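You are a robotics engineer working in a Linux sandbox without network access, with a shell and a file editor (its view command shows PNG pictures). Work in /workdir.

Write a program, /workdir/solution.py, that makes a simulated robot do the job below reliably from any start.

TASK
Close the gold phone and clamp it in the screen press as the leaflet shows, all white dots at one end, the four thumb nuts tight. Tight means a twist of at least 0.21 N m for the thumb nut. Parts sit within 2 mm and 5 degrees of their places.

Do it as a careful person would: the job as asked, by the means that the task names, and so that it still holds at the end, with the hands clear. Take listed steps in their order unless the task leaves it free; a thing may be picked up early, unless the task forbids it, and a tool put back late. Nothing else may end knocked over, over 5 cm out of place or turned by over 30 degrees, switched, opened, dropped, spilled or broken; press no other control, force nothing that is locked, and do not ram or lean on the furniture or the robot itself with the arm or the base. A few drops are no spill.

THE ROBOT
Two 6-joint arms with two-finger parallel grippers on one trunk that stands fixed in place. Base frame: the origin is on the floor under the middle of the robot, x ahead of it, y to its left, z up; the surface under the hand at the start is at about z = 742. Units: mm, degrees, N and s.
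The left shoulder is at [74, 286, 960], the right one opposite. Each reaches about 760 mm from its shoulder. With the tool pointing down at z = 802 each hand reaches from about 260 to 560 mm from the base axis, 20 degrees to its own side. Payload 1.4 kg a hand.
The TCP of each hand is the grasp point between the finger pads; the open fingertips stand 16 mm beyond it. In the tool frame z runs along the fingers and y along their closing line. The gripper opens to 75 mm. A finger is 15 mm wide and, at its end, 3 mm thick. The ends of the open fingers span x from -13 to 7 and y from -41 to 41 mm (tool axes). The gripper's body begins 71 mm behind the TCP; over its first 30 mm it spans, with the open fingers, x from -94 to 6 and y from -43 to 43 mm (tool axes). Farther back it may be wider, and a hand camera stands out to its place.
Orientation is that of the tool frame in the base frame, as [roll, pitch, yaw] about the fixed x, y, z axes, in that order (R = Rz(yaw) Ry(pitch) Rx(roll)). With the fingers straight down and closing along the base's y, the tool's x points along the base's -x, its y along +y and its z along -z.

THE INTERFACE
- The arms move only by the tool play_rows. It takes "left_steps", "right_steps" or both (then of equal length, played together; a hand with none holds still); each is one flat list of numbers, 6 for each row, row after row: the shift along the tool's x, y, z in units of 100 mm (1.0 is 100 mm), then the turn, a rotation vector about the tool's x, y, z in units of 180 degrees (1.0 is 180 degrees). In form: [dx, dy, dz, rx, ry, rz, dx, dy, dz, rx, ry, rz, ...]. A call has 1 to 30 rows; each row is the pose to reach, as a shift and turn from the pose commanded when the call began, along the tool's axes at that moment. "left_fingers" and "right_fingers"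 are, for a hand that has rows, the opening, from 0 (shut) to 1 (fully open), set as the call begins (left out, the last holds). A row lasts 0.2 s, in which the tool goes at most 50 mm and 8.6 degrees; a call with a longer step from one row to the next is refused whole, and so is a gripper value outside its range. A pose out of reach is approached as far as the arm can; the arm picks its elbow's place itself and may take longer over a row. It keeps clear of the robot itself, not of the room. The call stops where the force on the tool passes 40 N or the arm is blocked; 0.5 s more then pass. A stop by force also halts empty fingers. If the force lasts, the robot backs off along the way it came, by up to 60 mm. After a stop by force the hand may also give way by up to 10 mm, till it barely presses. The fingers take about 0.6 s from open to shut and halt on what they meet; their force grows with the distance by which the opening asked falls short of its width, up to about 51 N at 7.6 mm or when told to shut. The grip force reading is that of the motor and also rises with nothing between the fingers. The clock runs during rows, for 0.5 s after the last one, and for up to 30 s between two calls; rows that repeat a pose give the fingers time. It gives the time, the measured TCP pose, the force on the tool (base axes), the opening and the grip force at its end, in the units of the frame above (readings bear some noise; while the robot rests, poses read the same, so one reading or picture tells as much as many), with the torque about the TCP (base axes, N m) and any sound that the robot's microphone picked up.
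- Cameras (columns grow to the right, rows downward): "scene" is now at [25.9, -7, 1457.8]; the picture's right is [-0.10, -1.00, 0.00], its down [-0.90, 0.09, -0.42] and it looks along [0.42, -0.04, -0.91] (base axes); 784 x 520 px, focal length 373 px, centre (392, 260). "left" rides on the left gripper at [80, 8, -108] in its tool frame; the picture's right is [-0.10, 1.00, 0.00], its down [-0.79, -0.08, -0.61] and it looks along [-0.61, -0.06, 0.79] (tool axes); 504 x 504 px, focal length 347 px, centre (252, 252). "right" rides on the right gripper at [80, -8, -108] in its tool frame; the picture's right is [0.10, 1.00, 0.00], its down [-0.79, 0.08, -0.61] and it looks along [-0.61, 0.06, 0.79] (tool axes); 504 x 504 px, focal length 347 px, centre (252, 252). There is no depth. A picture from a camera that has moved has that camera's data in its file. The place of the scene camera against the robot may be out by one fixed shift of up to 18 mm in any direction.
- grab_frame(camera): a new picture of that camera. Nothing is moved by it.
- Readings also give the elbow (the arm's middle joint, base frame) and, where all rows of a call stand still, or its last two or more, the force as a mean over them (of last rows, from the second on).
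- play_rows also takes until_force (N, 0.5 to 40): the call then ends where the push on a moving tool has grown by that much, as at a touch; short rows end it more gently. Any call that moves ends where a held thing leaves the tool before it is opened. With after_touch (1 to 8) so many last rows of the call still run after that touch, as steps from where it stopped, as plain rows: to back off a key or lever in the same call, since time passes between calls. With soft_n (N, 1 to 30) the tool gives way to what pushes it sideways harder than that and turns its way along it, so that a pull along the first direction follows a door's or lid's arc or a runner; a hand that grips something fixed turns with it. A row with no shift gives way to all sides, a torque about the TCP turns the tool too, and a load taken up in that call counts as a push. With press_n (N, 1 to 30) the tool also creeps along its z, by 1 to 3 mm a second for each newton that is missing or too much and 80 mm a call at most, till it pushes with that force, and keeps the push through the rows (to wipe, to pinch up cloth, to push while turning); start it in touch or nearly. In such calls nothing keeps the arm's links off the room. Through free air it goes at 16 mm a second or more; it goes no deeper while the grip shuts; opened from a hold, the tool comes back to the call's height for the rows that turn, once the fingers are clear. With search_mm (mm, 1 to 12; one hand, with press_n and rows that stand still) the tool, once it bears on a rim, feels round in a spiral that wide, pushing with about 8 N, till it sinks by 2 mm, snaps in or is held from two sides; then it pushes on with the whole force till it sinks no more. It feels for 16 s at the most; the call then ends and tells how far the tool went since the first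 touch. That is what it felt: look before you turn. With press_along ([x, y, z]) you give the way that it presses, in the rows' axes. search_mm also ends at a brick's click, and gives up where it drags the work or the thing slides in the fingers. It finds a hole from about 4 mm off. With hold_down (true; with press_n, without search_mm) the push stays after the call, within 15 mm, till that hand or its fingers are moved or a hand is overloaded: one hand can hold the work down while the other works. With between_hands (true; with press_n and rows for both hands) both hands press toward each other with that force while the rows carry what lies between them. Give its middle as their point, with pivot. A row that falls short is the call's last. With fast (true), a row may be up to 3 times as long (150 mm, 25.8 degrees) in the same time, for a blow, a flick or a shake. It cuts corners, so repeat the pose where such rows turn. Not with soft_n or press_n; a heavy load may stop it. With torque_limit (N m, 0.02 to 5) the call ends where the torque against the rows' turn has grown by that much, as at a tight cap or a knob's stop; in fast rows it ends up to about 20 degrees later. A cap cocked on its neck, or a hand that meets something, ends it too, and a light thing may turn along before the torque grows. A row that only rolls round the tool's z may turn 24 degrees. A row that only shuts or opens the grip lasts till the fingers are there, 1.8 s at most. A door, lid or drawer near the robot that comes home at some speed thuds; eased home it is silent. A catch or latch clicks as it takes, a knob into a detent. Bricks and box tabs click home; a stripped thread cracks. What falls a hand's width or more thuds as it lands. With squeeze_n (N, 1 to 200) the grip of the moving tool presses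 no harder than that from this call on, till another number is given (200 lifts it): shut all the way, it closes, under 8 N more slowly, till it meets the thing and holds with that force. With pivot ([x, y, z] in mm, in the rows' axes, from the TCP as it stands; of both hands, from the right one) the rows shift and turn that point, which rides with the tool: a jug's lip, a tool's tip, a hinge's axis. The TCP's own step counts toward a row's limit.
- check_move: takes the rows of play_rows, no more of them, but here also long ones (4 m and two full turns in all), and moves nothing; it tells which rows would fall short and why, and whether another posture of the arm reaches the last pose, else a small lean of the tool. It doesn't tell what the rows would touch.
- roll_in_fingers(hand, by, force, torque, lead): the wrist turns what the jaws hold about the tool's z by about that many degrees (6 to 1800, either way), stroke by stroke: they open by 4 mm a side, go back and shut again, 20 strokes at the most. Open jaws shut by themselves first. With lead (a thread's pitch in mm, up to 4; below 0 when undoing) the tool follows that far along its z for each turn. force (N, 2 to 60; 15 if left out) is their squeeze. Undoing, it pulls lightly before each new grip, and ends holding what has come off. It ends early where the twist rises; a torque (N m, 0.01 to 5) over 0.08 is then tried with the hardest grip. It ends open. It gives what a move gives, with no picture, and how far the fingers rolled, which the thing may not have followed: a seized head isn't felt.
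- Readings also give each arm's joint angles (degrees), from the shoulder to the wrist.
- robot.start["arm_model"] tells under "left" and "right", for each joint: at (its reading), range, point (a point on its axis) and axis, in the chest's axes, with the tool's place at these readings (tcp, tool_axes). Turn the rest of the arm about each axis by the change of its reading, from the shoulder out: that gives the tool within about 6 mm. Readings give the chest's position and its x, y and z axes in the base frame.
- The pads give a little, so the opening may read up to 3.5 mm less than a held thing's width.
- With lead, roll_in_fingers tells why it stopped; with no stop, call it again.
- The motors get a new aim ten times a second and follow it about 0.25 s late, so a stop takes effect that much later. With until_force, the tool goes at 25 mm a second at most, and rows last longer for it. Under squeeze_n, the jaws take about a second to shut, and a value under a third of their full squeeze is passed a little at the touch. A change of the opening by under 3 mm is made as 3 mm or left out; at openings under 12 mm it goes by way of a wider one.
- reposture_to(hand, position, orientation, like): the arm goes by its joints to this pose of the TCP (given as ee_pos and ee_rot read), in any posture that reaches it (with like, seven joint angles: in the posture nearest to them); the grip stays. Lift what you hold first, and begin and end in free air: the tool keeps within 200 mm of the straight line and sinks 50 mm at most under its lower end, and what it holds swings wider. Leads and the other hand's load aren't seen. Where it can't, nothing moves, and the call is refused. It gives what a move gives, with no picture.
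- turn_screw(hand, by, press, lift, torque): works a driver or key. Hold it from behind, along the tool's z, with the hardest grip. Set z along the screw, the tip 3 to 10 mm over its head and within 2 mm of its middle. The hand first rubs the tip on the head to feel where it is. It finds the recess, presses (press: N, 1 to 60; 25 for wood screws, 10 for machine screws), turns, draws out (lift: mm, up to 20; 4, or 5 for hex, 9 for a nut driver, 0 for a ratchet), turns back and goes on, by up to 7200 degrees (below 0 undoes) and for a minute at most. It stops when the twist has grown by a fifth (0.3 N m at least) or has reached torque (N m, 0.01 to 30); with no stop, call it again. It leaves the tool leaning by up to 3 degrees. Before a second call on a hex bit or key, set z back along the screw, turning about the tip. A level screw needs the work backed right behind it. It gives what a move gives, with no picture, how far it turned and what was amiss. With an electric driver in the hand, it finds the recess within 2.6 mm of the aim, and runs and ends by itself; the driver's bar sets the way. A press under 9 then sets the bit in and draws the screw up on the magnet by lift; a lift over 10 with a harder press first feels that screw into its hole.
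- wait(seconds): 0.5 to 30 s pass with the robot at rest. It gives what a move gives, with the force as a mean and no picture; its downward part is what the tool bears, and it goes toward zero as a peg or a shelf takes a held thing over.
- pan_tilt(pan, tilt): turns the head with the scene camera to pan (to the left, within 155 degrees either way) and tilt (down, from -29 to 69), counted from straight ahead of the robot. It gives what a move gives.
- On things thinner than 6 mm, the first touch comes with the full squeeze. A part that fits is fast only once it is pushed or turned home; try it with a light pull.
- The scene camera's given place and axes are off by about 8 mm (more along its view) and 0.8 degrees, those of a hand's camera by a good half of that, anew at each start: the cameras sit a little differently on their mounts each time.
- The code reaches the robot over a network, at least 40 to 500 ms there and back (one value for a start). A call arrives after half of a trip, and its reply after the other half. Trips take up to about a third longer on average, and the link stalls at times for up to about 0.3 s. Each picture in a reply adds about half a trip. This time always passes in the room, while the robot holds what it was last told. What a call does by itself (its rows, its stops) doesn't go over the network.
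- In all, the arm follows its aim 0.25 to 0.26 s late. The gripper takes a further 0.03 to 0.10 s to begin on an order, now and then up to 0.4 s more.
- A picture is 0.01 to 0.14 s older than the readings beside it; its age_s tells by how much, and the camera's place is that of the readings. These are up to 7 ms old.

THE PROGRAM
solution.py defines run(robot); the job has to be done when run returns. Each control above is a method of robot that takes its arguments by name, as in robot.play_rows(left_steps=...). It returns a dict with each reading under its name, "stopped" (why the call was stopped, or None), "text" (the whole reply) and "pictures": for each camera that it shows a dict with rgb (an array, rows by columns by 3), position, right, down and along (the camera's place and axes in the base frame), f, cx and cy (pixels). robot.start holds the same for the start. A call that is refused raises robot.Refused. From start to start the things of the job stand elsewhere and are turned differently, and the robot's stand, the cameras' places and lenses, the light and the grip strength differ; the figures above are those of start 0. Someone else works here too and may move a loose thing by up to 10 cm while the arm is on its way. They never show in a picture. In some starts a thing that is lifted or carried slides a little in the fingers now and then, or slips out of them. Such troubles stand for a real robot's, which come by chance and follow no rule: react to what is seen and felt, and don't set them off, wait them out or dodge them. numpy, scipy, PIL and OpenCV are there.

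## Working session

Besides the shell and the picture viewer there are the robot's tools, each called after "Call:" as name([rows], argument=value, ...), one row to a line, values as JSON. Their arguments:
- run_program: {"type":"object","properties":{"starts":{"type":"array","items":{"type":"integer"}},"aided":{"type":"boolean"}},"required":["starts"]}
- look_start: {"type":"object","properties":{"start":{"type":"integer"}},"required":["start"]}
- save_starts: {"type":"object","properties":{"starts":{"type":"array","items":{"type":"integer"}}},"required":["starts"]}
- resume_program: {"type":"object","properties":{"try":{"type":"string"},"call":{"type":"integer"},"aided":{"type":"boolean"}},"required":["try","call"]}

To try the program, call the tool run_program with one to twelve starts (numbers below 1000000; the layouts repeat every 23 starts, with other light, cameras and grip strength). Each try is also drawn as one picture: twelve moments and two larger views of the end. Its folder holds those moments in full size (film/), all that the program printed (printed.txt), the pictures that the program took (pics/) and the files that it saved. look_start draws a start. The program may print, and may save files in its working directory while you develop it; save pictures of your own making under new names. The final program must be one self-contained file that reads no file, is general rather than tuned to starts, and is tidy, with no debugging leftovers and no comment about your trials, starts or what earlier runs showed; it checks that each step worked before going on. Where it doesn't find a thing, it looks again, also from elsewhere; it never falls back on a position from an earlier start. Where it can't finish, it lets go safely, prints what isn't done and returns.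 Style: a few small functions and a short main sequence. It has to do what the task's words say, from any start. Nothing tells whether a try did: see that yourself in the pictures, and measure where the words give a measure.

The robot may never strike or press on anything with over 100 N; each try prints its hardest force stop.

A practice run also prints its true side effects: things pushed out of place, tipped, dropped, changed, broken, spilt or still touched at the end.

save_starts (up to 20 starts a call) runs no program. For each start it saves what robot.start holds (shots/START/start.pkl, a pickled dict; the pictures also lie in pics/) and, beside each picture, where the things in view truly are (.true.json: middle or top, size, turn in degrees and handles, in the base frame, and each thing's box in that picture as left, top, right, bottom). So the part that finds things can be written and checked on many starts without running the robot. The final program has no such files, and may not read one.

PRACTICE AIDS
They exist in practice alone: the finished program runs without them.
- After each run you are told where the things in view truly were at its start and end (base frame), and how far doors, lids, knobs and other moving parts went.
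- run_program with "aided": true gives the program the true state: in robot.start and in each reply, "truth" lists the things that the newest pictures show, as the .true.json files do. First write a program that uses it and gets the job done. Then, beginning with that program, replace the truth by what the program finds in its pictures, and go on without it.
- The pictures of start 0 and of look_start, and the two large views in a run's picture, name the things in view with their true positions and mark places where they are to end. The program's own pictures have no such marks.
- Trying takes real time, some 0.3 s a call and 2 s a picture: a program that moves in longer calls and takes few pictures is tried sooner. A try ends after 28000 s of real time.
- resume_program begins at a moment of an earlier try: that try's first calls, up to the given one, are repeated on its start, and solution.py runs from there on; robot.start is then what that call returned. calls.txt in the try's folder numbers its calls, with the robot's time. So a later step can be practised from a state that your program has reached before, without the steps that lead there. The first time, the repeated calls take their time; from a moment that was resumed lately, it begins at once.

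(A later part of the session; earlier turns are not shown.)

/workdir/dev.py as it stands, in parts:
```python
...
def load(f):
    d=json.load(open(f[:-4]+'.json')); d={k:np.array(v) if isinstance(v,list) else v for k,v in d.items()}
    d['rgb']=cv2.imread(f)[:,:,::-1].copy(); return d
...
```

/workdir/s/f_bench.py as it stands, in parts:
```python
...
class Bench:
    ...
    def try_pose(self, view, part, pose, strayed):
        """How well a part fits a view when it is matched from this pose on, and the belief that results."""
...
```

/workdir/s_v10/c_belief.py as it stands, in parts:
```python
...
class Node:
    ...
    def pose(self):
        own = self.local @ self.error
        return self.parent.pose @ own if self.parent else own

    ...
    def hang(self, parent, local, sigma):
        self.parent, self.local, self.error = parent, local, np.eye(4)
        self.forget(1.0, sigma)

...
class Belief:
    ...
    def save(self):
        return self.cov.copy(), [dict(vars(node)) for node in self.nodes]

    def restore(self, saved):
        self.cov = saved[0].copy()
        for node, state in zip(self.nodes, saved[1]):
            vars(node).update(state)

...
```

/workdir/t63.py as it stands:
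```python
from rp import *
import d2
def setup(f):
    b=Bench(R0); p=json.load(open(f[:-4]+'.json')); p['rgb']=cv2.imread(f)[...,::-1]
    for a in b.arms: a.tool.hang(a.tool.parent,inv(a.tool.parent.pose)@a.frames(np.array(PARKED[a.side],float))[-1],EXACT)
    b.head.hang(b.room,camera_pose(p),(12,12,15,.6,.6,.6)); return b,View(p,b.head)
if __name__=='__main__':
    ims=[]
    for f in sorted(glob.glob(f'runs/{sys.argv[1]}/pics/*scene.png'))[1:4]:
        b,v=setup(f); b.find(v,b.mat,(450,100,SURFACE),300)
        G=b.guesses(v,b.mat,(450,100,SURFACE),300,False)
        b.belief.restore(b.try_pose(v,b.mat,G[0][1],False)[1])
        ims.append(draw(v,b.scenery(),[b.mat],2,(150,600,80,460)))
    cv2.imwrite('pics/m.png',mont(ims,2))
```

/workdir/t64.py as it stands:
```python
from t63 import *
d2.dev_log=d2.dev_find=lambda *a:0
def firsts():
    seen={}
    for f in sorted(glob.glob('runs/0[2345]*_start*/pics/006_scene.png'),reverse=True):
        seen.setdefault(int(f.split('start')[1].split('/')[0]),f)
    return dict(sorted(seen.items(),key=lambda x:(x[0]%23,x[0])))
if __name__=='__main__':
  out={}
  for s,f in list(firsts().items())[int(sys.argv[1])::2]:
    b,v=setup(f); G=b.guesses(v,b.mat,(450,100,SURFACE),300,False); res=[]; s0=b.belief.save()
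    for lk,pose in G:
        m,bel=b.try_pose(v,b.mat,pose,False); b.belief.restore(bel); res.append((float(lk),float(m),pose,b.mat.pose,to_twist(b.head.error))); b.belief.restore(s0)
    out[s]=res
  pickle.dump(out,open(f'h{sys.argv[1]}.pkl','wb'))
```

View /workdir/pics/m.png

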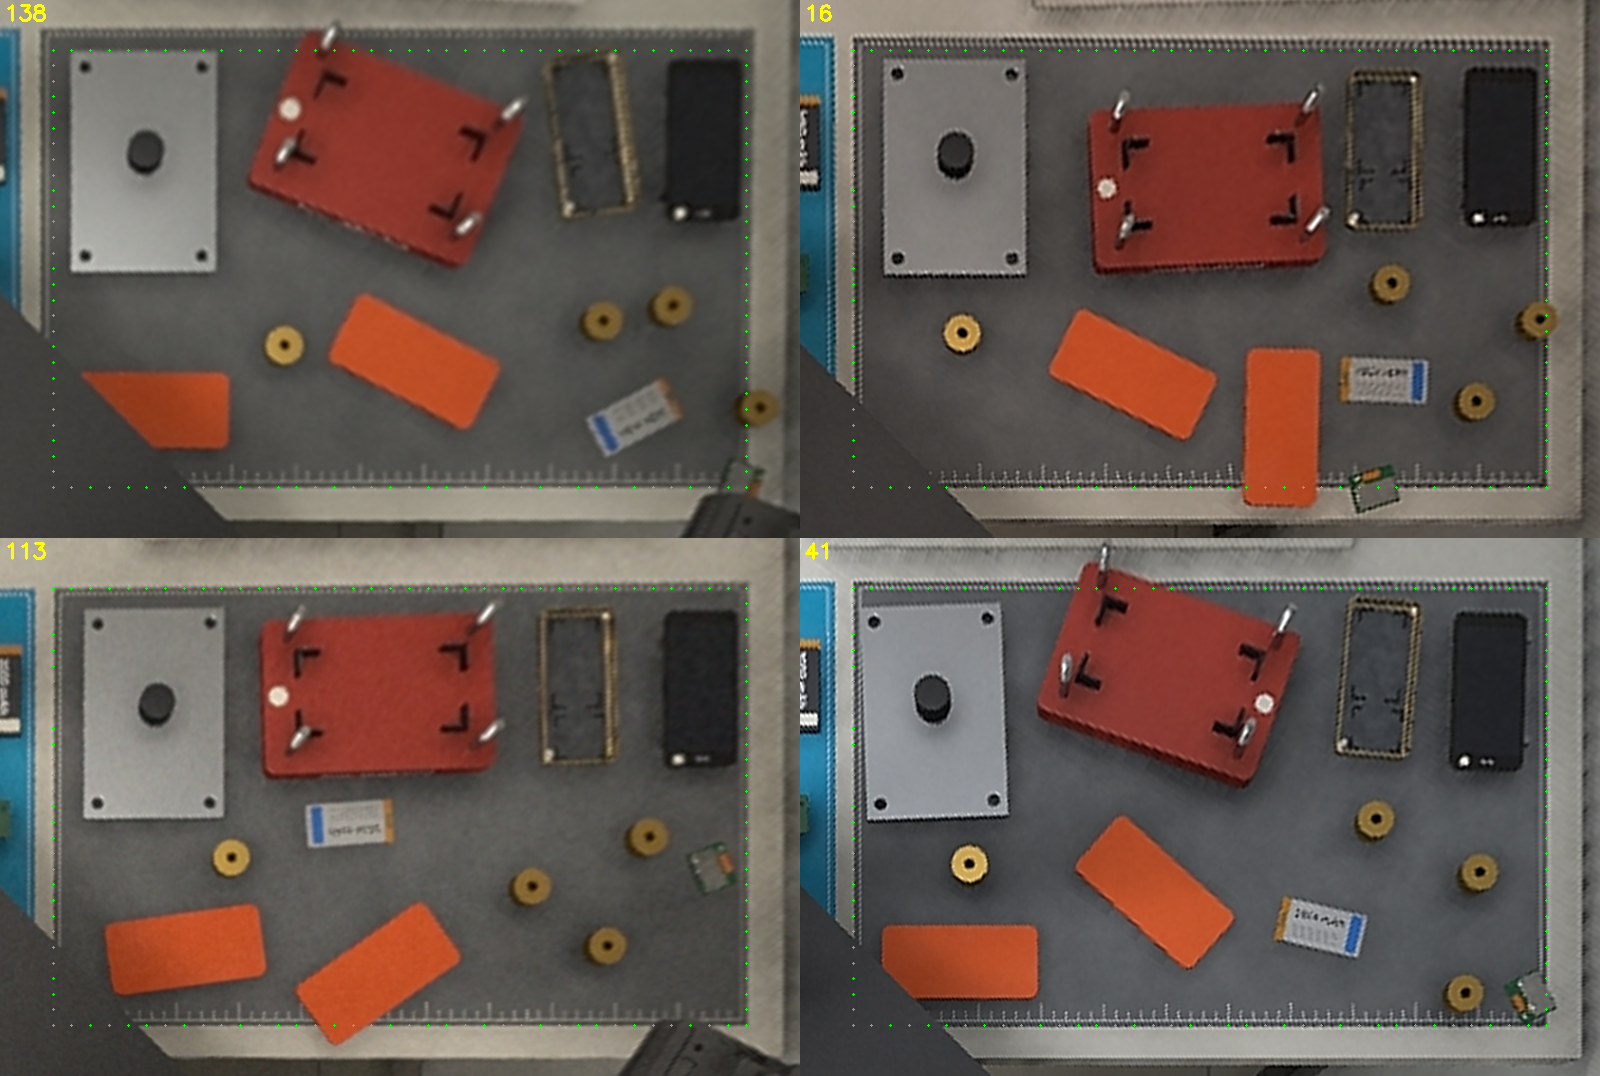

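```bash
cd /workdir; cat > t66.py <<'E'
from t64 import *
F=firsts(); R=pickle.load(open('mats.pkl','rb'))
for sz in map(float,sys.argv[1:]):
    M=[];Zs=[];gap=[]
    for s in R:
        b,v=setup(F[s]); b.head.hang(b.room,b.head.local,(12,12,sz,.6,.6,.6)); s0=b.belief.save()
        best=max(R[s],key=lambda r:r[0]+r[1]); others=[0]
        for r in R[s]:
            b.belief.restore(s0); m,bel=b.try_pose(v,b.mat,r[2],False); b.belief.restore(bel)
            if r is best: M.append(m); Zs.append(b.head.error[2,3]); mer=m+r[0]
            elif norm(b.mat.pose[:2,3]-best[3][:2,3])>30: others.append(m+r[0])
        gap.append((round(float(mer-max(others)),2),round(float(mer),2),s))
    print(sz,'match',np.percentile(M,(0,2,5,10,25,50)),'z',np.percentile(Zs,(0,5,25,50,75,95,100)),np.std(Zs),'\n  gaps',sorted(gap)[:6],'\n  merits',sorted(g[1:] for g in gap)[:6],flush=True)
E
export OMP_NUM_THREADS=1; (timeout 560 python3 t66.py 15 35 & timeout 560 python3 t66.py 25 50; wait)
```

```text
25.0 match [0.61 0.67 0.69 0.75 0.88 0.93] z [-12.51  -4.27   3.42  10.18  16.19  25.39  49.58] 9.305961157343962 
  gaps [(0.03, 1.14, 129), (0.09, 1.16, 31), (0.24, 1.08, 16), (0.25, 0.97, 138), (0.25, 1.2, 109), (0.25, 1.29, 5)] 
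  merits [(0.97, 138), (1.08, 16), (1.11, 136), (1.12, 34), (1.14, 129), (1.16, 31)]
15.0 match [0.61 0.65 0.68 0.7  0.85 0.93] z [-11.9   -3.38   3.05   8.93  14.67  22.61  47.92] 8.435819488316309 
  gaps [(0.09, 1.16, 31), (0.17, 0.9, 138), (0.24, 1.11, 0), (0.24, 1.17, 122), (0.24, 1.21, 76), (0.24, 1.33, 123)] 
  merits [(0.9, 138), (1.08, 16), (1.1, 41), (1.11, 0), (1.11, 34), (1.11, 90)]
50.0 match [0.61 0.67 0.72 0.81 0.89 0.94] z [-18.01  -4.38   3.27  11.73  16.93  26.19  50.28] 9.945056577202699 
  gaps [(0.02, 1.14, 129), (0.12, 0.97, 138), (0.16, 1.24, 31), (0.18, 1.25, 117), (0.19, 1.18, 17), (0.24, 1.08, 16)] 
  merits [(0.97, 138), (1.08, 16), (1.14, 129), (1.17, 113), (1.18, 17), (1.18, 130)]
35.0 match [0.61 0.67 0.71 0.81 0.88 0.93] z [-12.68  -4.34   3.54  10.68  16.45  25.94  50.04] 9.53627418859394 
  gaps [(0.02, 1.14, 129), (0.09, 1.16, 31), (0.13, 0.97, 138), (0.19, 1.18, 17), (0.2, 1.17, 34), (0.24, 1.08, 16)] 
  merits [(0.97, 138), (1.08, 16), (1.14, 129), (1.16, 31), (1.17, 34), (1.17, 113)]
```

```bash
cd /workdir && cmp solution.py final_v3.py && echo same && cat s/f_bench.py
```

```text
same


# ---------------------------------------------------------------- the bench as the robot knows it

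KINDS = ("base", "plate", "pad", "pad", "screen", "phone", "battery", "nut", "nut", "nut", "nut", "board")
LYING = (4, 4, 0.1, 0.1, 0.1, 5)
EXACT, NOWHERE = np.zeros(6), shift(z=-SURFACE)
LEAST_MERIT = {"mat": 1.02, "nut": 1.15, "battery": 1.05, "board": 0.85, "phone": 0.75}
LEAST_EVIDENCE = {"pad": 1.5, "nut": 1.2, "battery": 0.8, "screen": 0.4}


class Bench:
    """The robot, the mat and the parts, and the ways to look at them."""

    def __init__(self, robot):
        self.robot, self.belief, self.vain_pushes = robot, Belief(), []
        self.room = Node(self.belief, None, np.eye(4), EXACT, DECK)
        self.arms = [Arm(robot, side, self.room) for side in SHOULDER]
        self.arms[1].other, self.arms[0].other = self.arms
        self.head, self.place = (Node(self.belief, self.room, np.eye(4), EXACT) for _ in range(2))
        self.mat, self.rails, *self.parts = [Node(self.belief, self.room, NOWHERE, EXACT, SHAPES[kind], kind)
                                             for kind in ("mat", "rails", *KINDS)]
        self.base, self.screen, self.phone = (self.parts[KINDS.index(kind)] for kind in ("base", "screen", "phone"))

    def scenery(self):
        hands = [node for arm in self.arms for node in (arm.tool, *arm.fingers)]
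        return [self.mat, self.room, *hands, *[thing for thing in (self.rails, *self.parts) if thing.pose[2, 3] > 0]]

    def picture(self, arm):
        """A view from a hand, taken once the arm has stopped swinging."""
        for _ in range(5):
            picture = self.robot.grab_frame(camera=arm.side)["pictures"][arm.side]
            swing = to_twist(inv(arm.measured @ arm.camera.local) @ camera_pose(picture))
            if norm(swing[:3]) < 2 and norm(swing[3:]) < 0.35:
                break
            dev_log("  swinging", swing)  #DEV
            arm.rest()
        travelled = norm((arm.joints - arm.pictured) * (1, 1, 0.5, 0.5, 0.5, 0.3))
        arm.tool.forget(min(1.0, 0.1 + travelled / 40), SLACK)
        arm.pictured = arm.joints
        return View(picture, arm.camera)

    def overview(self, pan, down):
        self.robot.pan_tilt(pan=pan, tilt=down)
        self.robot.wait(seconds=0.5)
        picture = self.robot.grab_frame(camera="scene")["pictures"]["scene"]
        self.head.hang(self.room, camera_pose(picture), (12, 12, 15, 0.6, 0.6, 0.6))
        return View(picture, self.head)

    def track(self, view, schedule):
        """Fits all that is known to a view, and turns round the parts that show their mark at the other end."""
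        things = self.scenery()
        wanted = [thing for thing in things if thing.kind != "robot" or thing.parent is view.camera.parent]
        align(view, things, wanted, schedule)
        for part in self.parts:
            marked = part.kind not in SYMMETRY and part.parent is self.room and view.camera is not self.head
            if marked and part.seen > WELL_SEEN and part.match > GOOD_MATCH and view.shows_reversed(things, part):
                dev_log("REVERSED", part.kind)  #DEV
                self.lay(part, part.pose @ turn(Z, 180.0))
                align(view, things, [part], NEAR)
        dev_view(self, view)  #DEV

    def look(self, arm, part):
        """Updates the belief from a hand's view; with more doubt if the part at work or the press fits poorly."""
        view, before = self.picture(arm), self.belief.save()
        self.track(view, NEAR)
        matches = {thing: thing.match for thing in (part, self.base) if thing.seen > WELL_SEEN}
        if min(matches.values(), default=1) < SURE_MATCH:
            first = self.belief.save()
            self.belief.restore(before)
            arm.tool.doubt((3, 3, 3, 0.7, 0.7, 0.7))
            self.base.doubt((3, 3, 0, 0, 0, 3))
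            part.doubt((4, 4, 1.5, 3, 3, 6))
            self.track(view, WIDE)
            dev_log("  second look", list(matches.values()), [thing.match for thing in matches])  #DEV
            if sum(thing.match - match for thing, match in matches.items()) < 0.08:
                self.belief.restore(first)
        return view

    def lay(self, part, pose):
        """Takes a part to lie at a pose: flat if that is all on the mat, else the more roughly the more it leans."""
        corners = apply(inv(self.mat.pose) @ pose, part.shape.foot(pose, 2, 2))
        flat = part is self.mat or (np.abs(corners) < (*(self.mat.shape.half + 3), 1)).all()
        lean = min(8.0, 2.5 + tilt(pose) / 4)
        part.hang(self.room, pose, LYING if flat else (4, 4, 1 + lean / 4, lean, lean, 3 + lean))

    def on_bench(self, pose, margin=0):
        x, y, _ = apply(inv(self.mat.pose), pose[:3, 3])
        return abs(x) < 210 - margin and margin - 320 < y < 290 - margin

    def supports(self, part):
        return [thing for thing in self.scenery()
                if thing.kind != "robot" and thing is not part and not thing.rests_on(part)]

    def settled(self, view, part, pose):
        """Where a part that is seen at this pose truly lies: along the line of sight, where it meets what is there."""
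        sight = pose[:3, 3] - view.camera.pose[:3, 3]
        poses = shift(*np.outer(sight / sight[Z], SURFACE + np.arange(60, -4, -2) - pose[2, 3])) @ pose
        foot = apply(poses, part.shape.foot(pose, 13, 7) * (0.85, 0.85, 1))
        sunk = (tops(self.supports(part), foot) > foot[..., Z] - 1).mean(1)
        return poses[np.argmax(sunk >= min(0.07, sunk.max()))]

    def perches(self, view, part, pose):
        """The ways in which a part that is seen at this pose may lean on other things."""
        steps = {"nut": (20, 45, 90), "board": (18, 38, 58), "battery": (18, 38, 58)}.get(part.kind, (10, 24))
        way, angle = combinations(range(0, 360, 45), steps)
        hinges = shift(z=0.6 * part.shape.face) @ turn(Z, way)
        return [self.settled(view, part, one) for one in pose @ hinges @ turn(X, angle) @ inv(hinges)]

    def try_pose(self, view, part, pose, strayed):
        """How well a part fits a view when it is matched from this pose on, and the belief that results."""
        before = self.belief.save()
        for _ in range(1 + (tilt(pose) > 30)):
            self.lay(part, pose)
            align(view, self.scenery(), [part], NEAR if view.camera is not self.head or part is self.mat else FINE)
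            pose = part.pose
        hidden = strayed and part.kind != "nut" and not view.shows_face(self.scenery(), part)
        absent = part is not self.mat and view.evidence(self.scenery(), part) < LEAST_EVIDENCE.get(part.kind, 0.3)
        credible = part.seen > WELL_SEEN / (1 + (part is self.mat)) and not hidden and not absent
        dev_log("    evidence", part.match, view.evidence(self.scenery(), part), hidden)  #DEV
        result = part.match * credible, self.belief.save()
        self.belief.restore(before)
        return result

    def check_side(self, view, nut):
        """Takes a nut to lie the other way up if that fits the view better."""
        match, belief = self.try_pose(view, nut, nut.pose @ nut.shape.upturned(), False)
        if match > max(SURE_MATCH, nut.match, self.try_pose(view, nut, nut.pose, False)[0]):
            dev_log("OTHER SIDE", match, nut.match)  #DEV
            self.belief.restore(belief)

    def guesses(self, view, part, around, radius, strayed):
        """Likeness and pose of the few spots in a view that look most like a part."""
        before = self.belief.save()
        ground = [thing for thing in self.scenery()
                  if thing is not part and (thing is self.mat or thing.rests_on(part))]
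        others = [thing for thing in self.scenery()
                  if thing not in (part, *ground) and (not strayed or thing.kind in ("robot", part.kind))]
        found, may_flip = [], strayed and part.kind in ("board", "battery")
        for attitude, least in ((np.eye(4), 0.12), (part.shape.upturned(), 0.45))[:1 + may_flip]:
            part.hang(self.room, shift(*around) @ turn(Z, heading(part.pose)), LYING)
            found += [(likeness, pose) for likeness, pose in likely_poses(view, part, attitude, ground, others, radius)
                      if likeness > least and (self.on_bench(pose) if ground else pose[:2, 0] @ pose[:2, 3] > 0)]
        self.belief.restore(before)
        found.sort(key=lambda guess: -guess[0])
        return [(likeness, pose) for likeness, pose in found[:3] if likeness > 0.7 * found[0][0]]

    def find(self, view, part, around, radius, strayed=False):
        """Seeks a part in a view, near a point at the height of its foot. One that has strayed may lie on others."""
        def rate(likeness, poses):
            for pose in poses:
                match, belief = self.try_pose(view, part, pose, strayed)
                options.append((match + likeness, belief))
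                dev_find(self, part, belief, match, likeness)  #DEV

        least = LEAST_MERIT.get(part.kind, 0.9) + 0.1 * (strayed and part.kind != "nut")
        options, guesses = [(least, self.belief.save())], self.guesses(view, part, around, radius, strayed)
        for likeness, pose in guesses:
            rate(likeness, [pose, self.settled(view, part, pose)] if strayed else [pose])
        for likeness, pose in guesses[:2]:
            if strayed and part is not self.base and max(merit for merit, _ in options) < likeness + 0.85:
                rate(likeness - 0.1, self.perches(view, part, pose))
        merit, belief = max(options, key=lambda option: option[0])
        self.belief.restore(belief)
        dev_log("found" if merit > least else "not found", part.kind, part.pose[:3, 3], heading(part.pose), tilt(part.pose), part.match, merit, len(options))  #DEV
        return merit > least
```

```bash
cd /workdir && cat s/h_skills.py | head -220; cat t63.py; cat t64.py; cat t57.py
```

```text
# ---------------------------------------------------------------- looking round

HEAD_POSES = ((10, 55), (20, 60), (0, 50))
WRIST_POSES = ((0, 0, 0, 140), (20, 20, 50, 110), (-10, -20, -50, 110), (25, -15, 0, 100))


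def travel(bench, arm, goal, load=None, wanted_gap=22.0):
    """Takes an arm round the obstacles to these joint angles, gently at both ends."""
    if arm.adrift:
        arm.renew_aim()
    speed, way = (35, 7.5) if load else (50, 14), route(bench, arm, np.array(goal), load, wanted_gap)
    path = np.vstack([arm.joints, arm.spaced([arm.joints, *way], *speed)])
    setting_out, arriving = 0.6 * path[0] + 0.4 * path[1], path[-1] + np.outer((0.45, 0.15, 0), path[-2] - path[-1])
    arm.follow([setting_out, *path[1:-1], *arriving], *np.multiply(speed, 1.05))


def withdraw(arm, height=LIFT, **options):
    arm.follow([raised(arm, arm.tool.pose, height)], pace=10, **options)


def is_parked(arm):
    return np.abs(arm.joints - PARKED[arm.side]).max() < 5


def park(bench, arm):
    if not is_parked(arm):
        travel(bench, arm, PARKED[arm.side], wanted_gap=40)


def fold_arms(bench):
    """Takes the arms out of the head's view, drawing each in before it turns."""
    for arm in bench.arms:
        arm.follow([np.r_[arm.joints[0], PARKED[arm.side][1:]], np.array(PARKED[arm.side])])


def hover(bench, arm, points, weights, wrist):
    """Takes a hand, with the wrist in a given pose, to where its camera shows most of some points."""
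    lean, swing, roll, height = map(float, wrist)
    places = apply(bench.mat.pose, combinations(np.arange(-160, 120, 20), np.arange(-240, 200, 20), (height,)).T)
    poses = (shift(*places.T) @ turn(Z, bearing_of(arm.side, places))
             @ turn(Y, 180 - lean) @ turn(X, swing) @ turn(Z, roll))
    sights = apply(inv(poses @ arm.camera.local), points)
    off = norm(sights[..., :2] / np.maximum(sights[..., 2:], 1) - (0, -0.3), axis=-1)
    shown = np.exp(-5 * off ** 2) @ weights
    cost = 100 * strain(arm, obstacles(bench, arm, roomy=True), poses, FULL_OPENING, 70) - shown
    park(bench, arm.other)
    if np.isfinite(cost.min()):
        travel(bench, arm, arm.solve(poses[cost.argmin()]), wanted_gap=50)


def views(bench, last_seen):
    """Views of the bench: from the head, then from the hands, first of where things were last seen."""
    for arm in bench.arms:
        park(bench, arm)
    for pan, down in HEAD_POSES:
        yield bench.overview(pan, down)
    for point in (*last_seen, *apply(bench.mat.pose, 0.6 * bench.mat.shape.grid(2, 3, 0))):
        if point[2] > 0:
            arm = min(bench.arms, key=lambda one: abs(norm(point - SHOULDER[one.side]) - 450))
            hover(bench, arm, [point], [100], (15, 0, 0, 120))
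            yield bench.picture(arm)


def is_plain(part):
    """Whether the last view left no doubt about a part."""
    return part.seen > WELL_SEEN and part.match > 0.85 and tilt(part.pose) < 15


def survey(bench, missing, strayed=False):
    """Looks round until the missing things are found."""
    for view in views(bench, [thing.pose[:3, 3] for thing in missing]):
        if bench.mat not in missing:
            bench.track(view, NEAR if view.camera is bench.head else WIDE)
        elif not bench.find(view, bench.mat, (450, 100, SURFACE), 300):
            continue
        for part in bench.parts:
            if part not in missing and part.parent is bench.room and part.seen > WELL_SEEN and part.match < GOOD_MATCH:
                bench.find(view, part, part.pose[:3, 3], 130)
        middle, on_rails = apply(bench.mat.pose, [(0, 0, 0), (0, 0, RAIL_HEIGHT * (not strayed))])
        missing = [part for part in bench.parts if part in missing and not is_plain(part)
                   and not bench.find(view, part, on_rails if part is bench.screen else middle, 370, strayed)]
        dev_view(bench, view)  #DEV
        if not missing:
            return
    raise Trouble("not found: " + ", ".join(thing.kind for thing in missing))


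def calibrate(bench, arm):
    """Looks at the parts with the wrist bent several ways, which teaches the arm's errors."""
    sizes = [norm(part.shape.half) for part in bench.parts]
    for wrist, opening in zip(WRIST_POSES, (FULL_OPENING, 25, 50, FULL_OPENING)):
        hover(bench, arm, [part.pose[:3, 3] for part in bench.parts], sizes, wrist)
        arm.grip(opening)
        view = bench.picture(arm)
        if wrist is WRIST_POSES[0]:
            align(view, [arm.tool, *arm.fingers], arm.fingers, NEAR)
        bench.track(view, WIDE)
from rp import *
import d2
def setup(f):
    b=Bench(R0); p=json.load(open(f[:-4]+'.json')); p['rgb']=cv2.imread(f)[...,::-1]
    for a in b.arms: a.tool.hang(a.tool.parent,inv(a.tool.parent.pose)@a.frames(np.array(PARKED[a.side],float))[-1],EXACT)
    b.head.hang(b.room,camera_pose(p),(12,12,15,.6,.6,.6)); return b,View(p,b.head)
if __name__=='__main__':
    ims=[]
    for f in sorted(glob.glob(f'runs/{sys.argv[1]}/pics/*scene.png'))[1:4]:
        b,v=setup(f); b.find(v,b.mat,(450,100,SURFACE),300)
        G=b.guesses(v,b.mat,(450,100,SURFACE),300,False)
        b.belief.restore(b.try_pose(v,b.mat,G[0][1],False)[1])
        ims.append(draw(v,b.scenery(),[b.mat],2,(150,600,80,460)))
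    cv2.imwrite('pics/m.png',mont(ims,2))
from t63 import *
d2.dev_log=d2.dev_find=lambda *a:0
def firsts():
    seen={}
    for f in sorted(glob.glob('runs/0[2345]*_start*/pics/006_scene.png'),reverse=True):
        seen.setdefault(int(f.split('start')[1].split('/')[0]),f)
    return dict(sorted(seen.items(),key=lambda x:(x[0]%23,x[0])))
if __name__=='__main__':
  out={}
  for s,f in list(firsts().items())[int(sys.argv[1])::2]:
    b,v=setup(f); G=b.guesses(v,b.mat,(450,100,SURFACE),300,False); res=[]; s0=b.belief.save()
    for lk,pose in G:
        m,bel=b.try_pose(v,b.mat,pose,False); b.belief.restore(bel); res.append((float(lk),float(m),pose,b.mat.pose,to_twist(b.head.error))); b.belief.restore(s0)
    out[s]=res
  pickle.dump(out,open(f'h{sys.argv[1]}.pkl','wb'))
"""first survey on saved first pictures, against the truth"""
from t28 import *
def firsts():
    for d in sorted(glob.glob('runs/0[2345]*_start*'),reverse=True):
        if not os.path.exists(d+'/calls.pkl'): continue
        with open(d+'/calls.pkl','rb') as h:
            try: C=[pickle.load(h) for _ in range(7)]
            except Exception: continue
        if C[0][2].get('time_s'): continue
        k=[i for i,c in enumerate(C) if c[0]=='grab_frame']
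        if k and C[k[0]][2].get('truth'): yield d[5:],C[0][2],C[k[0]-1][2],C[k[0]][2]['pictures']['scene'],C[k[0]][2]['truth']
seen=set();n=0
for run,st,r,p,tr in firsts():
    s=run.split('start')[1]
    if s in seen: continue
    seen.add(s)
    if len(seen)%2!=int(sys.argv[1]): continue
    b,v=setup(st,r,p); d2.views=lambda *a:[v]; msg=''
    try: survey(b,[b.mat,*b.parts])
    except Trouble as e: msg=str(e)
    T=truth_of(tr); off=b.base.pose[:2,3]-[P for k,P in T if k=='base'][0][:2,3]
    bad=[(k,P[:2,3].round()) for k,P in T if k in KINDS and min(norm(q.pose[:2,3]-off-P[:2,3]) for q in b.parts if q.kind==k)>12]
    n+=1
    if msg or bad: print(run,msg,bad,flush=True)
print(n,'done')
```

```bash
cd /workdir && cat s/d_vision.py; cat t66.py
```

```text
# ---------------------------------------------------------------- matching shapes to a picture

CHANNELS = np.float32([[0.3, 0.5, 0.2], [1.0, -1.0, 0.0], [0.5, 0.5, -1.0]])
WIDE = ((4, 16), (2, 6), (1, 4), (1, 3))
NEAR = ((2, 9), (1, 4), (1, 3))
FINE = ((1, 6), (1, 3))
SHINY = ("plate", "screen", "nut")
GOOD_MATCH, SURE_MATCH, WELL_SEEN = 0.45, 0.65, 15


def cast(things, camera, slopes):
    """Colour, depth and index of the thing that each ray from a camera meets first."""
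    rays = np.c_[slopes.reshape(-1, 2), np.ones(slopes.size // 2)]
    u, v = rays[:, 0].copy(), rays[:, 1].copy()
    colour, depth, owner = np.full(rays.shape, 150.0), np.full(len(rays), np.inf), np.full(len(rays), -1)
    for index, thing in enumerate(things):
        pose = thing.pose
        eye, back, up = inv(pose) @ camera, inv(camera) @ pose, (0, 0, 1) if thing.kind == "robot" else pose[Z, :3]
        for solid in thing.shape.solids:
            corners = apply(back, solid.corners)
            at = corners[:, :2] / np.maximum(corners[:, 2:], 1e-3)
            low, high = (at.min(0), at.max(0)) if corners[:, 2].min() > 1 else ((-9, -9), (9, 9))
            near = np.flatnonzero((u >= low[0]) & (u <= high[0]) & (v >= low[1]) & (v <= high[1]))
            if not len(near) or corners[:, 2].max() < 1:
                continue
            slope = rays[near] @ (solid.planes[:, :3] @ eye[:3, :3]).T + 1e-12
            reach = -(solid.planes @ eye[:, 3]) / slope
            entry = np.where(slope < 0, reach, -np.inf)
            first = entry.max(1)
            hit = (first < np.where(slope > 0, reach, np.inf).min(1)) & (first > 0) & (first < depth[near])
            near = near[hit]
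            colour[near], depth[near], owner[near] = solid.colours(up)[entry[hit].argmax(1)], first[hit], index
    shape = slopes.shape[:-1]
    return (colour @ CHANNELS.T).reshape(*shape, 3), depth.reshape(shape), owner.reshape(shape)


def tops(things, points):
    """The height of these things, seen from far above, at each point."""
    sky = shift(*points.reshape(-1, 3).mean(0)[:2], 1e5) @ turn(X, 180.0)
    rays = apply(inv(sky), points)
    return np.maximum(1e5 - cast(things, sky, rays[..., :2] / rays[..., 2:])[1], SURFACE - 2)


def resting(shape, pose, supports):
    """The pose in which a shape comes to lie on what is under it."""
    foot = shape.grid(27, 9, 0) * (*(1 - 2.5 / shape.half), 0)
    heights = tops(supports, apply(levelled(pose, SURFACE), foot))
    along, across, height = linprog((0, 0, 1), -(foot + (0, 0, 1)), -heights, bounds=(None, None)).x
    return levelled(pose, height) @ turn(Y, -np.degrees(np.arctan(along))) @ turn(X, np.degrees(np.arctan(across)))


class View:
    """A picture, in brightness and two colour differences, where its red is clipped, and the node of its camera."""

    def __init__(self, picture, camera):
        rgb = picture["rgb"].astype(np.float32)
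        self.camera, self.focal = camera, picture["f"]
        self.centre, self.size = np.array([picture["cx"], picture["cy"]]) - 0.5, np.array(rgb.shape[1::-1])
        self.rgb = rgb  #DEV
        some = rgb[::6, ::6].reshape(-1, 3) + 1
        tint = some / some.mean(1, keepdims=True)
        grey = np.median(tint[np.ptp(tint, axis=1) <= max(0.35, np.ptp(tint, axis=1).min())], 0)
        image = rgb / grey @ CHANNELS.T
        red, _, blue = cv2.split(cv2.blur(rgb, (5, 5)))
        self.glare = (red > 240) & (blue < 190)
        self.levels = {step: cv2.GaussianBlur(image, (0, 0), blur) for step, blur in ((1, 0.6), (2, 1.6), (4, 3.4))}

    def project(self, points):
        local = apply(inv(self.camera.pose), points)
        return local[..., :2] / np.maximum(local[..., 2:], 1e-3) * self.focal + self.centre, local[..., 2]

    def inside(self, pixels, border=0):
        return ((pixels > border) & (pixels < self.size - 1 - border)).all(-1)

    def sample(self, pixels, step=1):
        u, v = np.moveaxis(np.clip(pixels, -1e4, 1e4).astype(np.float32), -1, 0)
        return cv2.remap(self.levels[step], u, v, cv2.INTER_LINEAR, borderMode=cv2.BORDER_REPLICATE)

    def cast(self, things, pixels):
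        return cast(things, self.camera.pose, (pixels - self.centre) / self.focal)

    def shows_face(self, things, part):
        """Whether most of a part's upper face is in sight, and not edge on."""
        pixels = self.project(apply(part.pose, part.shape.grid(7, 5, part.shape.face) * (0.8, 0.8, 1)))[0]
        own = [index for index, thing in enumerate(things) if thing is part or thing.rests_on(part)]
        eye = apply(inv(part.pose), self.camera.pose[:3, 3])
        in_sight = self.inside(pixels) & np.isin(self.cast(things, pixels)[2], own)
        return abs(eye[Z]) > 0.35 * norm(eye) and in_sight.mean() > 0.5

    def evidence(self, things, part):
        """How many times better the colours in and round a part's outline fit the picture with it than without."""
        pixels = self.project(apply(part.pose, part.shape.grid(14, 10, part.shape.face) * (1.3, 1.3, 1)))[0]
        present, _, owner = self.cast(things, pixels)
        absent = self.cast([thing for thing in things if thing is not part and not thing.rests_on(part)], pixels)[0]
        known = self.inside(pixels) & np.isin(owner, np.flatnonzero([thing.kind != "robot" for thing in things]))
        seen, present, absent = (colours[known] / (norm(colours[known]) + 1e-9)
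                                 for colours in (self.sample(pixels[None])[0], present, absent))
        return (norm(seen - absent) / (norm(seen - present) + 1e-9)) ** 2

    def shows_reversed(self, things, part):
        """Whether the mark of a part shows at the other end than it should."""
        mark = part.shape.solids[1].corners.mean(0) + 0.6 * combinations((-1, 1), (-1, 1), (0,)).T
        pixels = self.project(apply(part.pose, [mark, mark * (-1, -1, 1)]))[0]
        colour, _, owner = self.cast(things, pixels)
        expected, seen = (np.subtract(*pair.mean(1)) for pair in (colour, self.sample(pixels)))
        shown = self.inside(pixels).all() and (owner == things.index(part)).all()
        return shown and seen @ expected < -0.35 * expected @ expected


class Edges:
    """The edge points that a view should show, and how well the picture matches at offsets across each."""

    def __init__(self, view, things, wanted, step, reach):
        self.step, self.offsets = step, np.arange(-2 * reach, 2 * reach + 1) * step / 2
        self.gather(view, wanted)
        self.keep(view.inside(self.pixels, 3 * step) & (self.depth > 20))
        self.keep(view.cast(things, self.pixels)[1] > self.depth - 0.3)
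        self.expect(view, things, wanted)
        if len(self.owner):
            self.compare(view, reach)

    def keep(self, mask):
        for name in ("owner", "shiny", "weight", "pixels", "depth", "normal", "jacobian"):
            setattr(self, name, getattr(self, name)[mask])

    def gather(self, view, wanted):
        columns = [self.outline(view, thing) for thing in wanted]
        self.owner = np.repeat(np.arange(len(wanted)), [len(column[0]) for column in columns])
        self.shiny = np.array([thing.kind in SHINY for thing in wanted])[self.owner]
        *plain, blocks = zip(*columns)
        self.pixels, self.depth, self.normal, self.weight = map(np.concatenate, plain)
        self.jacobian = block_diag(*blocks)

    def outline(self, view, thing):
        """Pixel, depth, normal, weight and shift per twist for a thing's silhouette and sharp edges."""
        pose, rows = inv(view.camera.pose) @ thing.pose, thing.shape.samples
        sight = inv(pose)[:3, 3] - rows[:, :3]
        one, other = (sight * rows[:, 6:9]).sum(1) > 0, (sight * rows[:, 9:12]).sum(1) > 0
        rows = rows[(one != other) | (one & ((rows[:, 6:9] * rows[:, 9:12]).sum(1) < 0.5))][::self.step]
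        local, direction = apply(pose, rows[:, :3]), rows[:, 3:6] @ pose[:3, :3].T
        depth = np.maximum(local[:, 2:], 1)
        flat = local[:, :2] / depth
        along = direction[:, :2] - flat * direction[:, 2:]
        length = norm(along, axis=1) + 1e-9
        normal = along[:, ::-1] * (1, -1) / length[:, None]
        pull = np.c_[normal, -(flat * normal).sum(1)] * view.focal / depth @ pose[:3, :3]
        weight = rows[:, 12] * np.minimum(1, length * np.minimum(1, view.focal / depth[:, 0]))
        jacobian = np.c_[pull, np.radians(np.cross(rows[:, :3], pull))]
        return flat * view.focal + view.centre, depth[:, 0], normal, weight, jacobian

    def expect(self, view, things, wanted):
        across = np.arange(-9.5, 10) * self.step / 2
        colour, _, owner = view.cast(things, self.pixels[:, None] + across[:, None] * self.normal[:, None])
        slope = np.diff(colour, axis=1)
        contrast = norm(slope[:, 9], axis=1)
        masks = [index for index, thing in enumerate(things) if thing.kind == "robot" and thing not in wanted]
        good = (contrast > 12) & ~np.isin(owner, masks).any(1)
        self.weight = self.weight * np.minimum(1, contrast / 70) ** 2
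        self.keep(good)
        self.pattern = gaussian_filter1d(slope[good], 2.2, axis=1, mode="constant")[:, 3:-3]

    def compare(self, view, reach):
        """Correlates with the pattern; also with brightness reversed if shiny, by it alone in glare, by hue alone."""
        across = np.arange(-2 * reach - 6.5, 2 * reach + 7) * self.step / 2
        line = self.pixels[:, None] + across[:, None] * self.normal[:, None]
        along = (self.normal[:, ::-1] * (1, -1))[:, None] * self.step
        slope = np.diff(sum(view.sample(line + k * along, self.step) for k in (-1.3, 0, 1.3)) / 3, axis=1)
        window = np.exp(-0.5 * (np.arange(-6, 7) / 4.0) ** 2)
        slide = np.lib.stride_tricks.sliding_window_view
        cross = np.einsum("nsck,nkc->nsc", slide(slope, 13, axis=1), self.pattern * window[:, None])
        own, seen = (window @ self.pattern ** 2)[:, None], slide(slope ** 2, 13, axis=1) @ window

        def correlation(weights):
            size = np.abs(weights)
            return cross @ weights / np.sqrt((own @ size + 4) * ((seen + 0.06 * own) @ size + 4))

        glare = view.glare[tuple(self.pixels.round().astype(int).T[::-1])]
        self.score = np.max([correlation((1, 1, 1)), 0.8 * correlation((-1, 1, 1)) * self.shiny[:, None],
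                             0.9 * correlation((1, 0, 0)) * glare[:, None],
                             0.9 * correlation((0, 1, 1)) * (own @ (0, 1, 1) > 250)], 0)

    def rough(self, prior):
        """The offsets, within a few sigma of the prior, that lay the most edges on good matches."""
        rng = np.random.default_rng(0)
        pick = rng.permutation(len(self.owner))[:350]
        modes, sizes, _ = np.linalg.svd(self.jacobian @ np.linalg.cholesky(prior), full_matrices=False)
        modes = (modes * sizes)[:, :10]
        count = modes.shape[1]
        mean, spread = np.zeros(count), np.eye(count)
        for width in (9, 7, 5, 5, 3, 1):
            table = np.pad(maximum_filter1d(np.clip(self.score[pick], 0, 1) ** 3, width, axis=1), ((0, 0), (1, 1)))
            tries = np.vstack([mean, rng.multivariate_normal(mean, spread, 1200)])
            cell = np.clip((tries @ modes[pick].T - self.offsets[0]) * 2 / self.step + 1.5, 0, table.shape[1] - 1)
            gain = table[np.arange(len(pick)), cell.astype(int)] @ self.weight[pick] / self.weight[pick].sum()
            best = tries[np.argsort(0.003 * (tries ** 2).sum(1) - gain)[:50]]
            mean, spread = best[:4].mean(0), np.cov(best.T) + 1e-5 * np.eye(count)
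        return modes @ best[0]

    def nearest(self, expected, width):
        """Offset and quality of the best match near the expected offset of each edge."""
        score, rows = self.score, np.arange(len(self.score))
        peak = (score[:, 1:-1] >= score[:, :-2]) & (score[:, 1:-1] > score[:, 2:])
        distance = (self.offsets[1:-1] - expected[:, None]) / width
        k = (np.clip(score[:, 1:-1], 0, 1) ** 2 * peak / (1 + distance ** 2)).argmax(1) + 1
        a, b, c = score[rows, k - 1], score[rows, k], score[rows, k + 1]
        fraction = np.clip(0.5 * (a - c) / np.minimum(a - 2 * b + c, -1e-9), -0.5, 0.5)
        return self.offsets[k] + fraction * self.step / 2, np.clip((b - 0.4) / 0.35, 0, 1) * peak[rows, k - 1]

    def fit(self, prior, moved, expected, weight):
        """Robust least squares. Gives the gain, the pull on the prior and how well each edge matches."""
        for width in np.array([2.0, 1.4, 1.0, 0.7, 0.7]) * self.step:
            offset, quality = self.nearest(expected, 1.5 * width)
            trust = weight * quality / (1 + ((offset - expected) / width) ** 2) ** 2 / self.step ** 2
            information = self.jacobian.T @ (self.jacobian * trust[:, None])
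            damping = inv(np.eye(len(prior)) + information @ prior)
            pull = damping @ (self.jacobian.T @ (trust * offset) + information @ moved)
            expected = self.jacobian @ (prior @ pull - moved)
        return damping @ information, pull, quality * (np.abs(offset - expected) < 1.3 * self.step)


def align(view, things, wanted, schedule):
    """Updates the belief so that the edges of `wanted` fit the picture, and notes how well each one does."""
    belief = view.camera.belief
    total, counted, learnt = np.zeros(len(belief.cov)), np.ones(len(wanted)), 0.0
    jitter = np.diag(np.tile(np.square([0.15, 0.15, 0.3, 0.3, 0.3, 0.15]), len(wanted)))
    for thing in wanted:
        thing.seen = thing.match = 0.0
    for step, reach in schedule:
        edges = Edges(view, things, wanted, step, reach)
        if len(edges.owner) < 10:
            continue
        relative = np.vstack([thing.jacobian(thing.pose) - view.camera.jacobian(thing.pose) for thing in wanted])
        lever = belief.cov @ relative.T
        prior = relative @ lever + jitter
        expected = edges.rough(prior) if (step, reach) == schedule[0] else np.zeros(len(edges.owner))
        gain, pull, good = edges.fit(prior, relative @ total, expected, edges.weight * counted[edges.owner])
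        belief.nudge(lever @ pull - total)
        total, learnt = lever @ pull, lever @ gain @ lever.T
        for index, thing in enumerate(wanted):
            weight = edges.weight * (edges.owner == index)
            thing.seen, thing.match = weight.sum(), weight @ good / (weight.sum() + 1e-9)
            counted[index] = step > 1 or (thing.match > 0.3 and thing.seen > 5)
    belief.cov = belief.cov - learnt
    belief.cov = (belief.cov + belief.cov.T) / 2


# ---------------------------------------------------------------- finding shapes in a picture

def features(image):
    """Colour slopes and hue, scaled so that faint and strong ones count almost alike."""
    image = cv2.GaussianBlur(np.float32(image), (0, 0), 0.9)
    slopes = np.dstack([cv2.Sobel(image, -1, 1, 0), cv2.Sobel(image, -1, 0, 1)])
    hue = image[..., 1:] / (image[..., :1] + 20)
    return (slopes / np.sqrt((slopes ** 2).sum(2, keepdims=True) + 40 ** 2),
            hue / np.sqrt((hue ** 2).sum(2, keepdims=True) + 0.25 ** 2))


def ground_pixels(view, middle, cells, cell):
    span = np.arange(-cells, cells + 1) * cell
    return view.project(middle + np.dstack([*np.meshgrid(span, span), np.zeros((len(span), len(span)))]))[0]


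def likely_poses(view, thing, attitude, ground, others, radius, count=12):
    """Likeness and pose where the picture, seen from above, looks most like a thing, within `radius` of it."""
    start, shape, first = thing.pose[:3, 3], thing.shape, heading(thing.pose) - SYMMETRY.get(thing.kind, 0) / 2
    cell = max(1.0, norm(shape.half) / 45, radius / 220)
    middle, small, large = start + (0, 0, shape.face), int(norm(shape.half) / cell) + 5, int(radius / cell)
    pixels, patch = ground_pixels(view, middle, large + small, cell), ground_pixels(view, middle, small, cell)
    free = view.inside(pixels, 2) & (view.cast(others, pixels)[2] < 0)
    free = cv2.erode(np.float32(free), np.ones((3, 3)))[..., None]
    slopes, hue = features(view.sample(pixels))
    size = [fft.next_fast_len(len(pixels), True)] * 2
    spectrum = fft.rfft2(np.dstack([slopes, hue, (hue ** 2).sum(2), np.ones_like(free)]) * free, size, (0, 1))
    peaks = []
    for angle in first + np.arange(0, SYMMETRY.get(thing.kind, 360), 4 if small > 30 else 8):
        thing.local = inv(thing.parent.pose) @ shift(*start) @ turn(Z, angle) @ attitude
        colour, _, owner = view.cast([thing, *ground], patch)
        slopes, hue = features(colour)
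        body = np.float32(owner == 0)
        slopes *= cv2.dilate(body, np.ones((5, 5)))[..., None]
        body = 0.3 * body[..., None] / (body.sum() + 1)
        kernel = np.dstack([slopes / ((slopes ** 2).sum() + 1), 2 * hue * body, -body, -(hue ** 2 * body).sum(2)])
        product = (spectrum * fft.rfft2(kernel, size, (0, 1)).conj()).sum(2)
        score = np.float32(fft.irfft2(product, size)[:2 * large + 1, :2 * large + 1])
        y, x = np.nonzero(score == cv2.dilate(score, np.ones((9, 9))))
        peaks += [(score[y[k], x[k]], x[k] - large, y[k] - large, angle) for k in np.argsort(-score[y, x])[:count]]
    found = []
    for likeness, x, y, angle in sorted(peaks, reverse=True):
        pose = shift(cell * x, cell * y) @ shift(*start) @ turn(Z, angle) @ attitude
        if len(found) < count and all(norm(to_twist(inv(other) @ pose)) > 15 for _, other in found):
            found.append((likeness, pose))
    return found
from t64 import *
F=firsts(); R=pickle.load(open('mats.pkl','rb'))
for sz in map(float,sys.argv[1:]):
    M=[];Zs=[];gap=[]
    for s in R:
        b,v=setup(F[s]); b.head.hang(b.room,b.head.local,(12,12,sz,.6,.6,.6)); s0=b.belief.save()
        best=max(R[s],key=lambda r:r[0]+r[1]); others=[0]
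        for r in R[s]:
            b.belief.restore(s0); m,bel=b.try_pose(v,b.mat,r[2],False); b.belief.restore(bel)
            if r is best: M.append(m); Zs.append(b.head.error[2,3]); mer=m+r[0]
            elif norm(b.mat.pose[:2,3]-best[3][:2,3])>30: others.append(m+r[0])
        gap.append((round(float(mer-max(others)),2),round(float(mer),2),s))
    print(sz,'match',np.percentile(M,(0,2,5,10,25,50)),'z',np.percentile(Zs,(0,5,25,50,75,95,100)),np.std(Zs),'\n  gaps',sorted(gap)[:6],'\n  merits',sorted(g[1:] for g in gap)[:6],flush=True)
```

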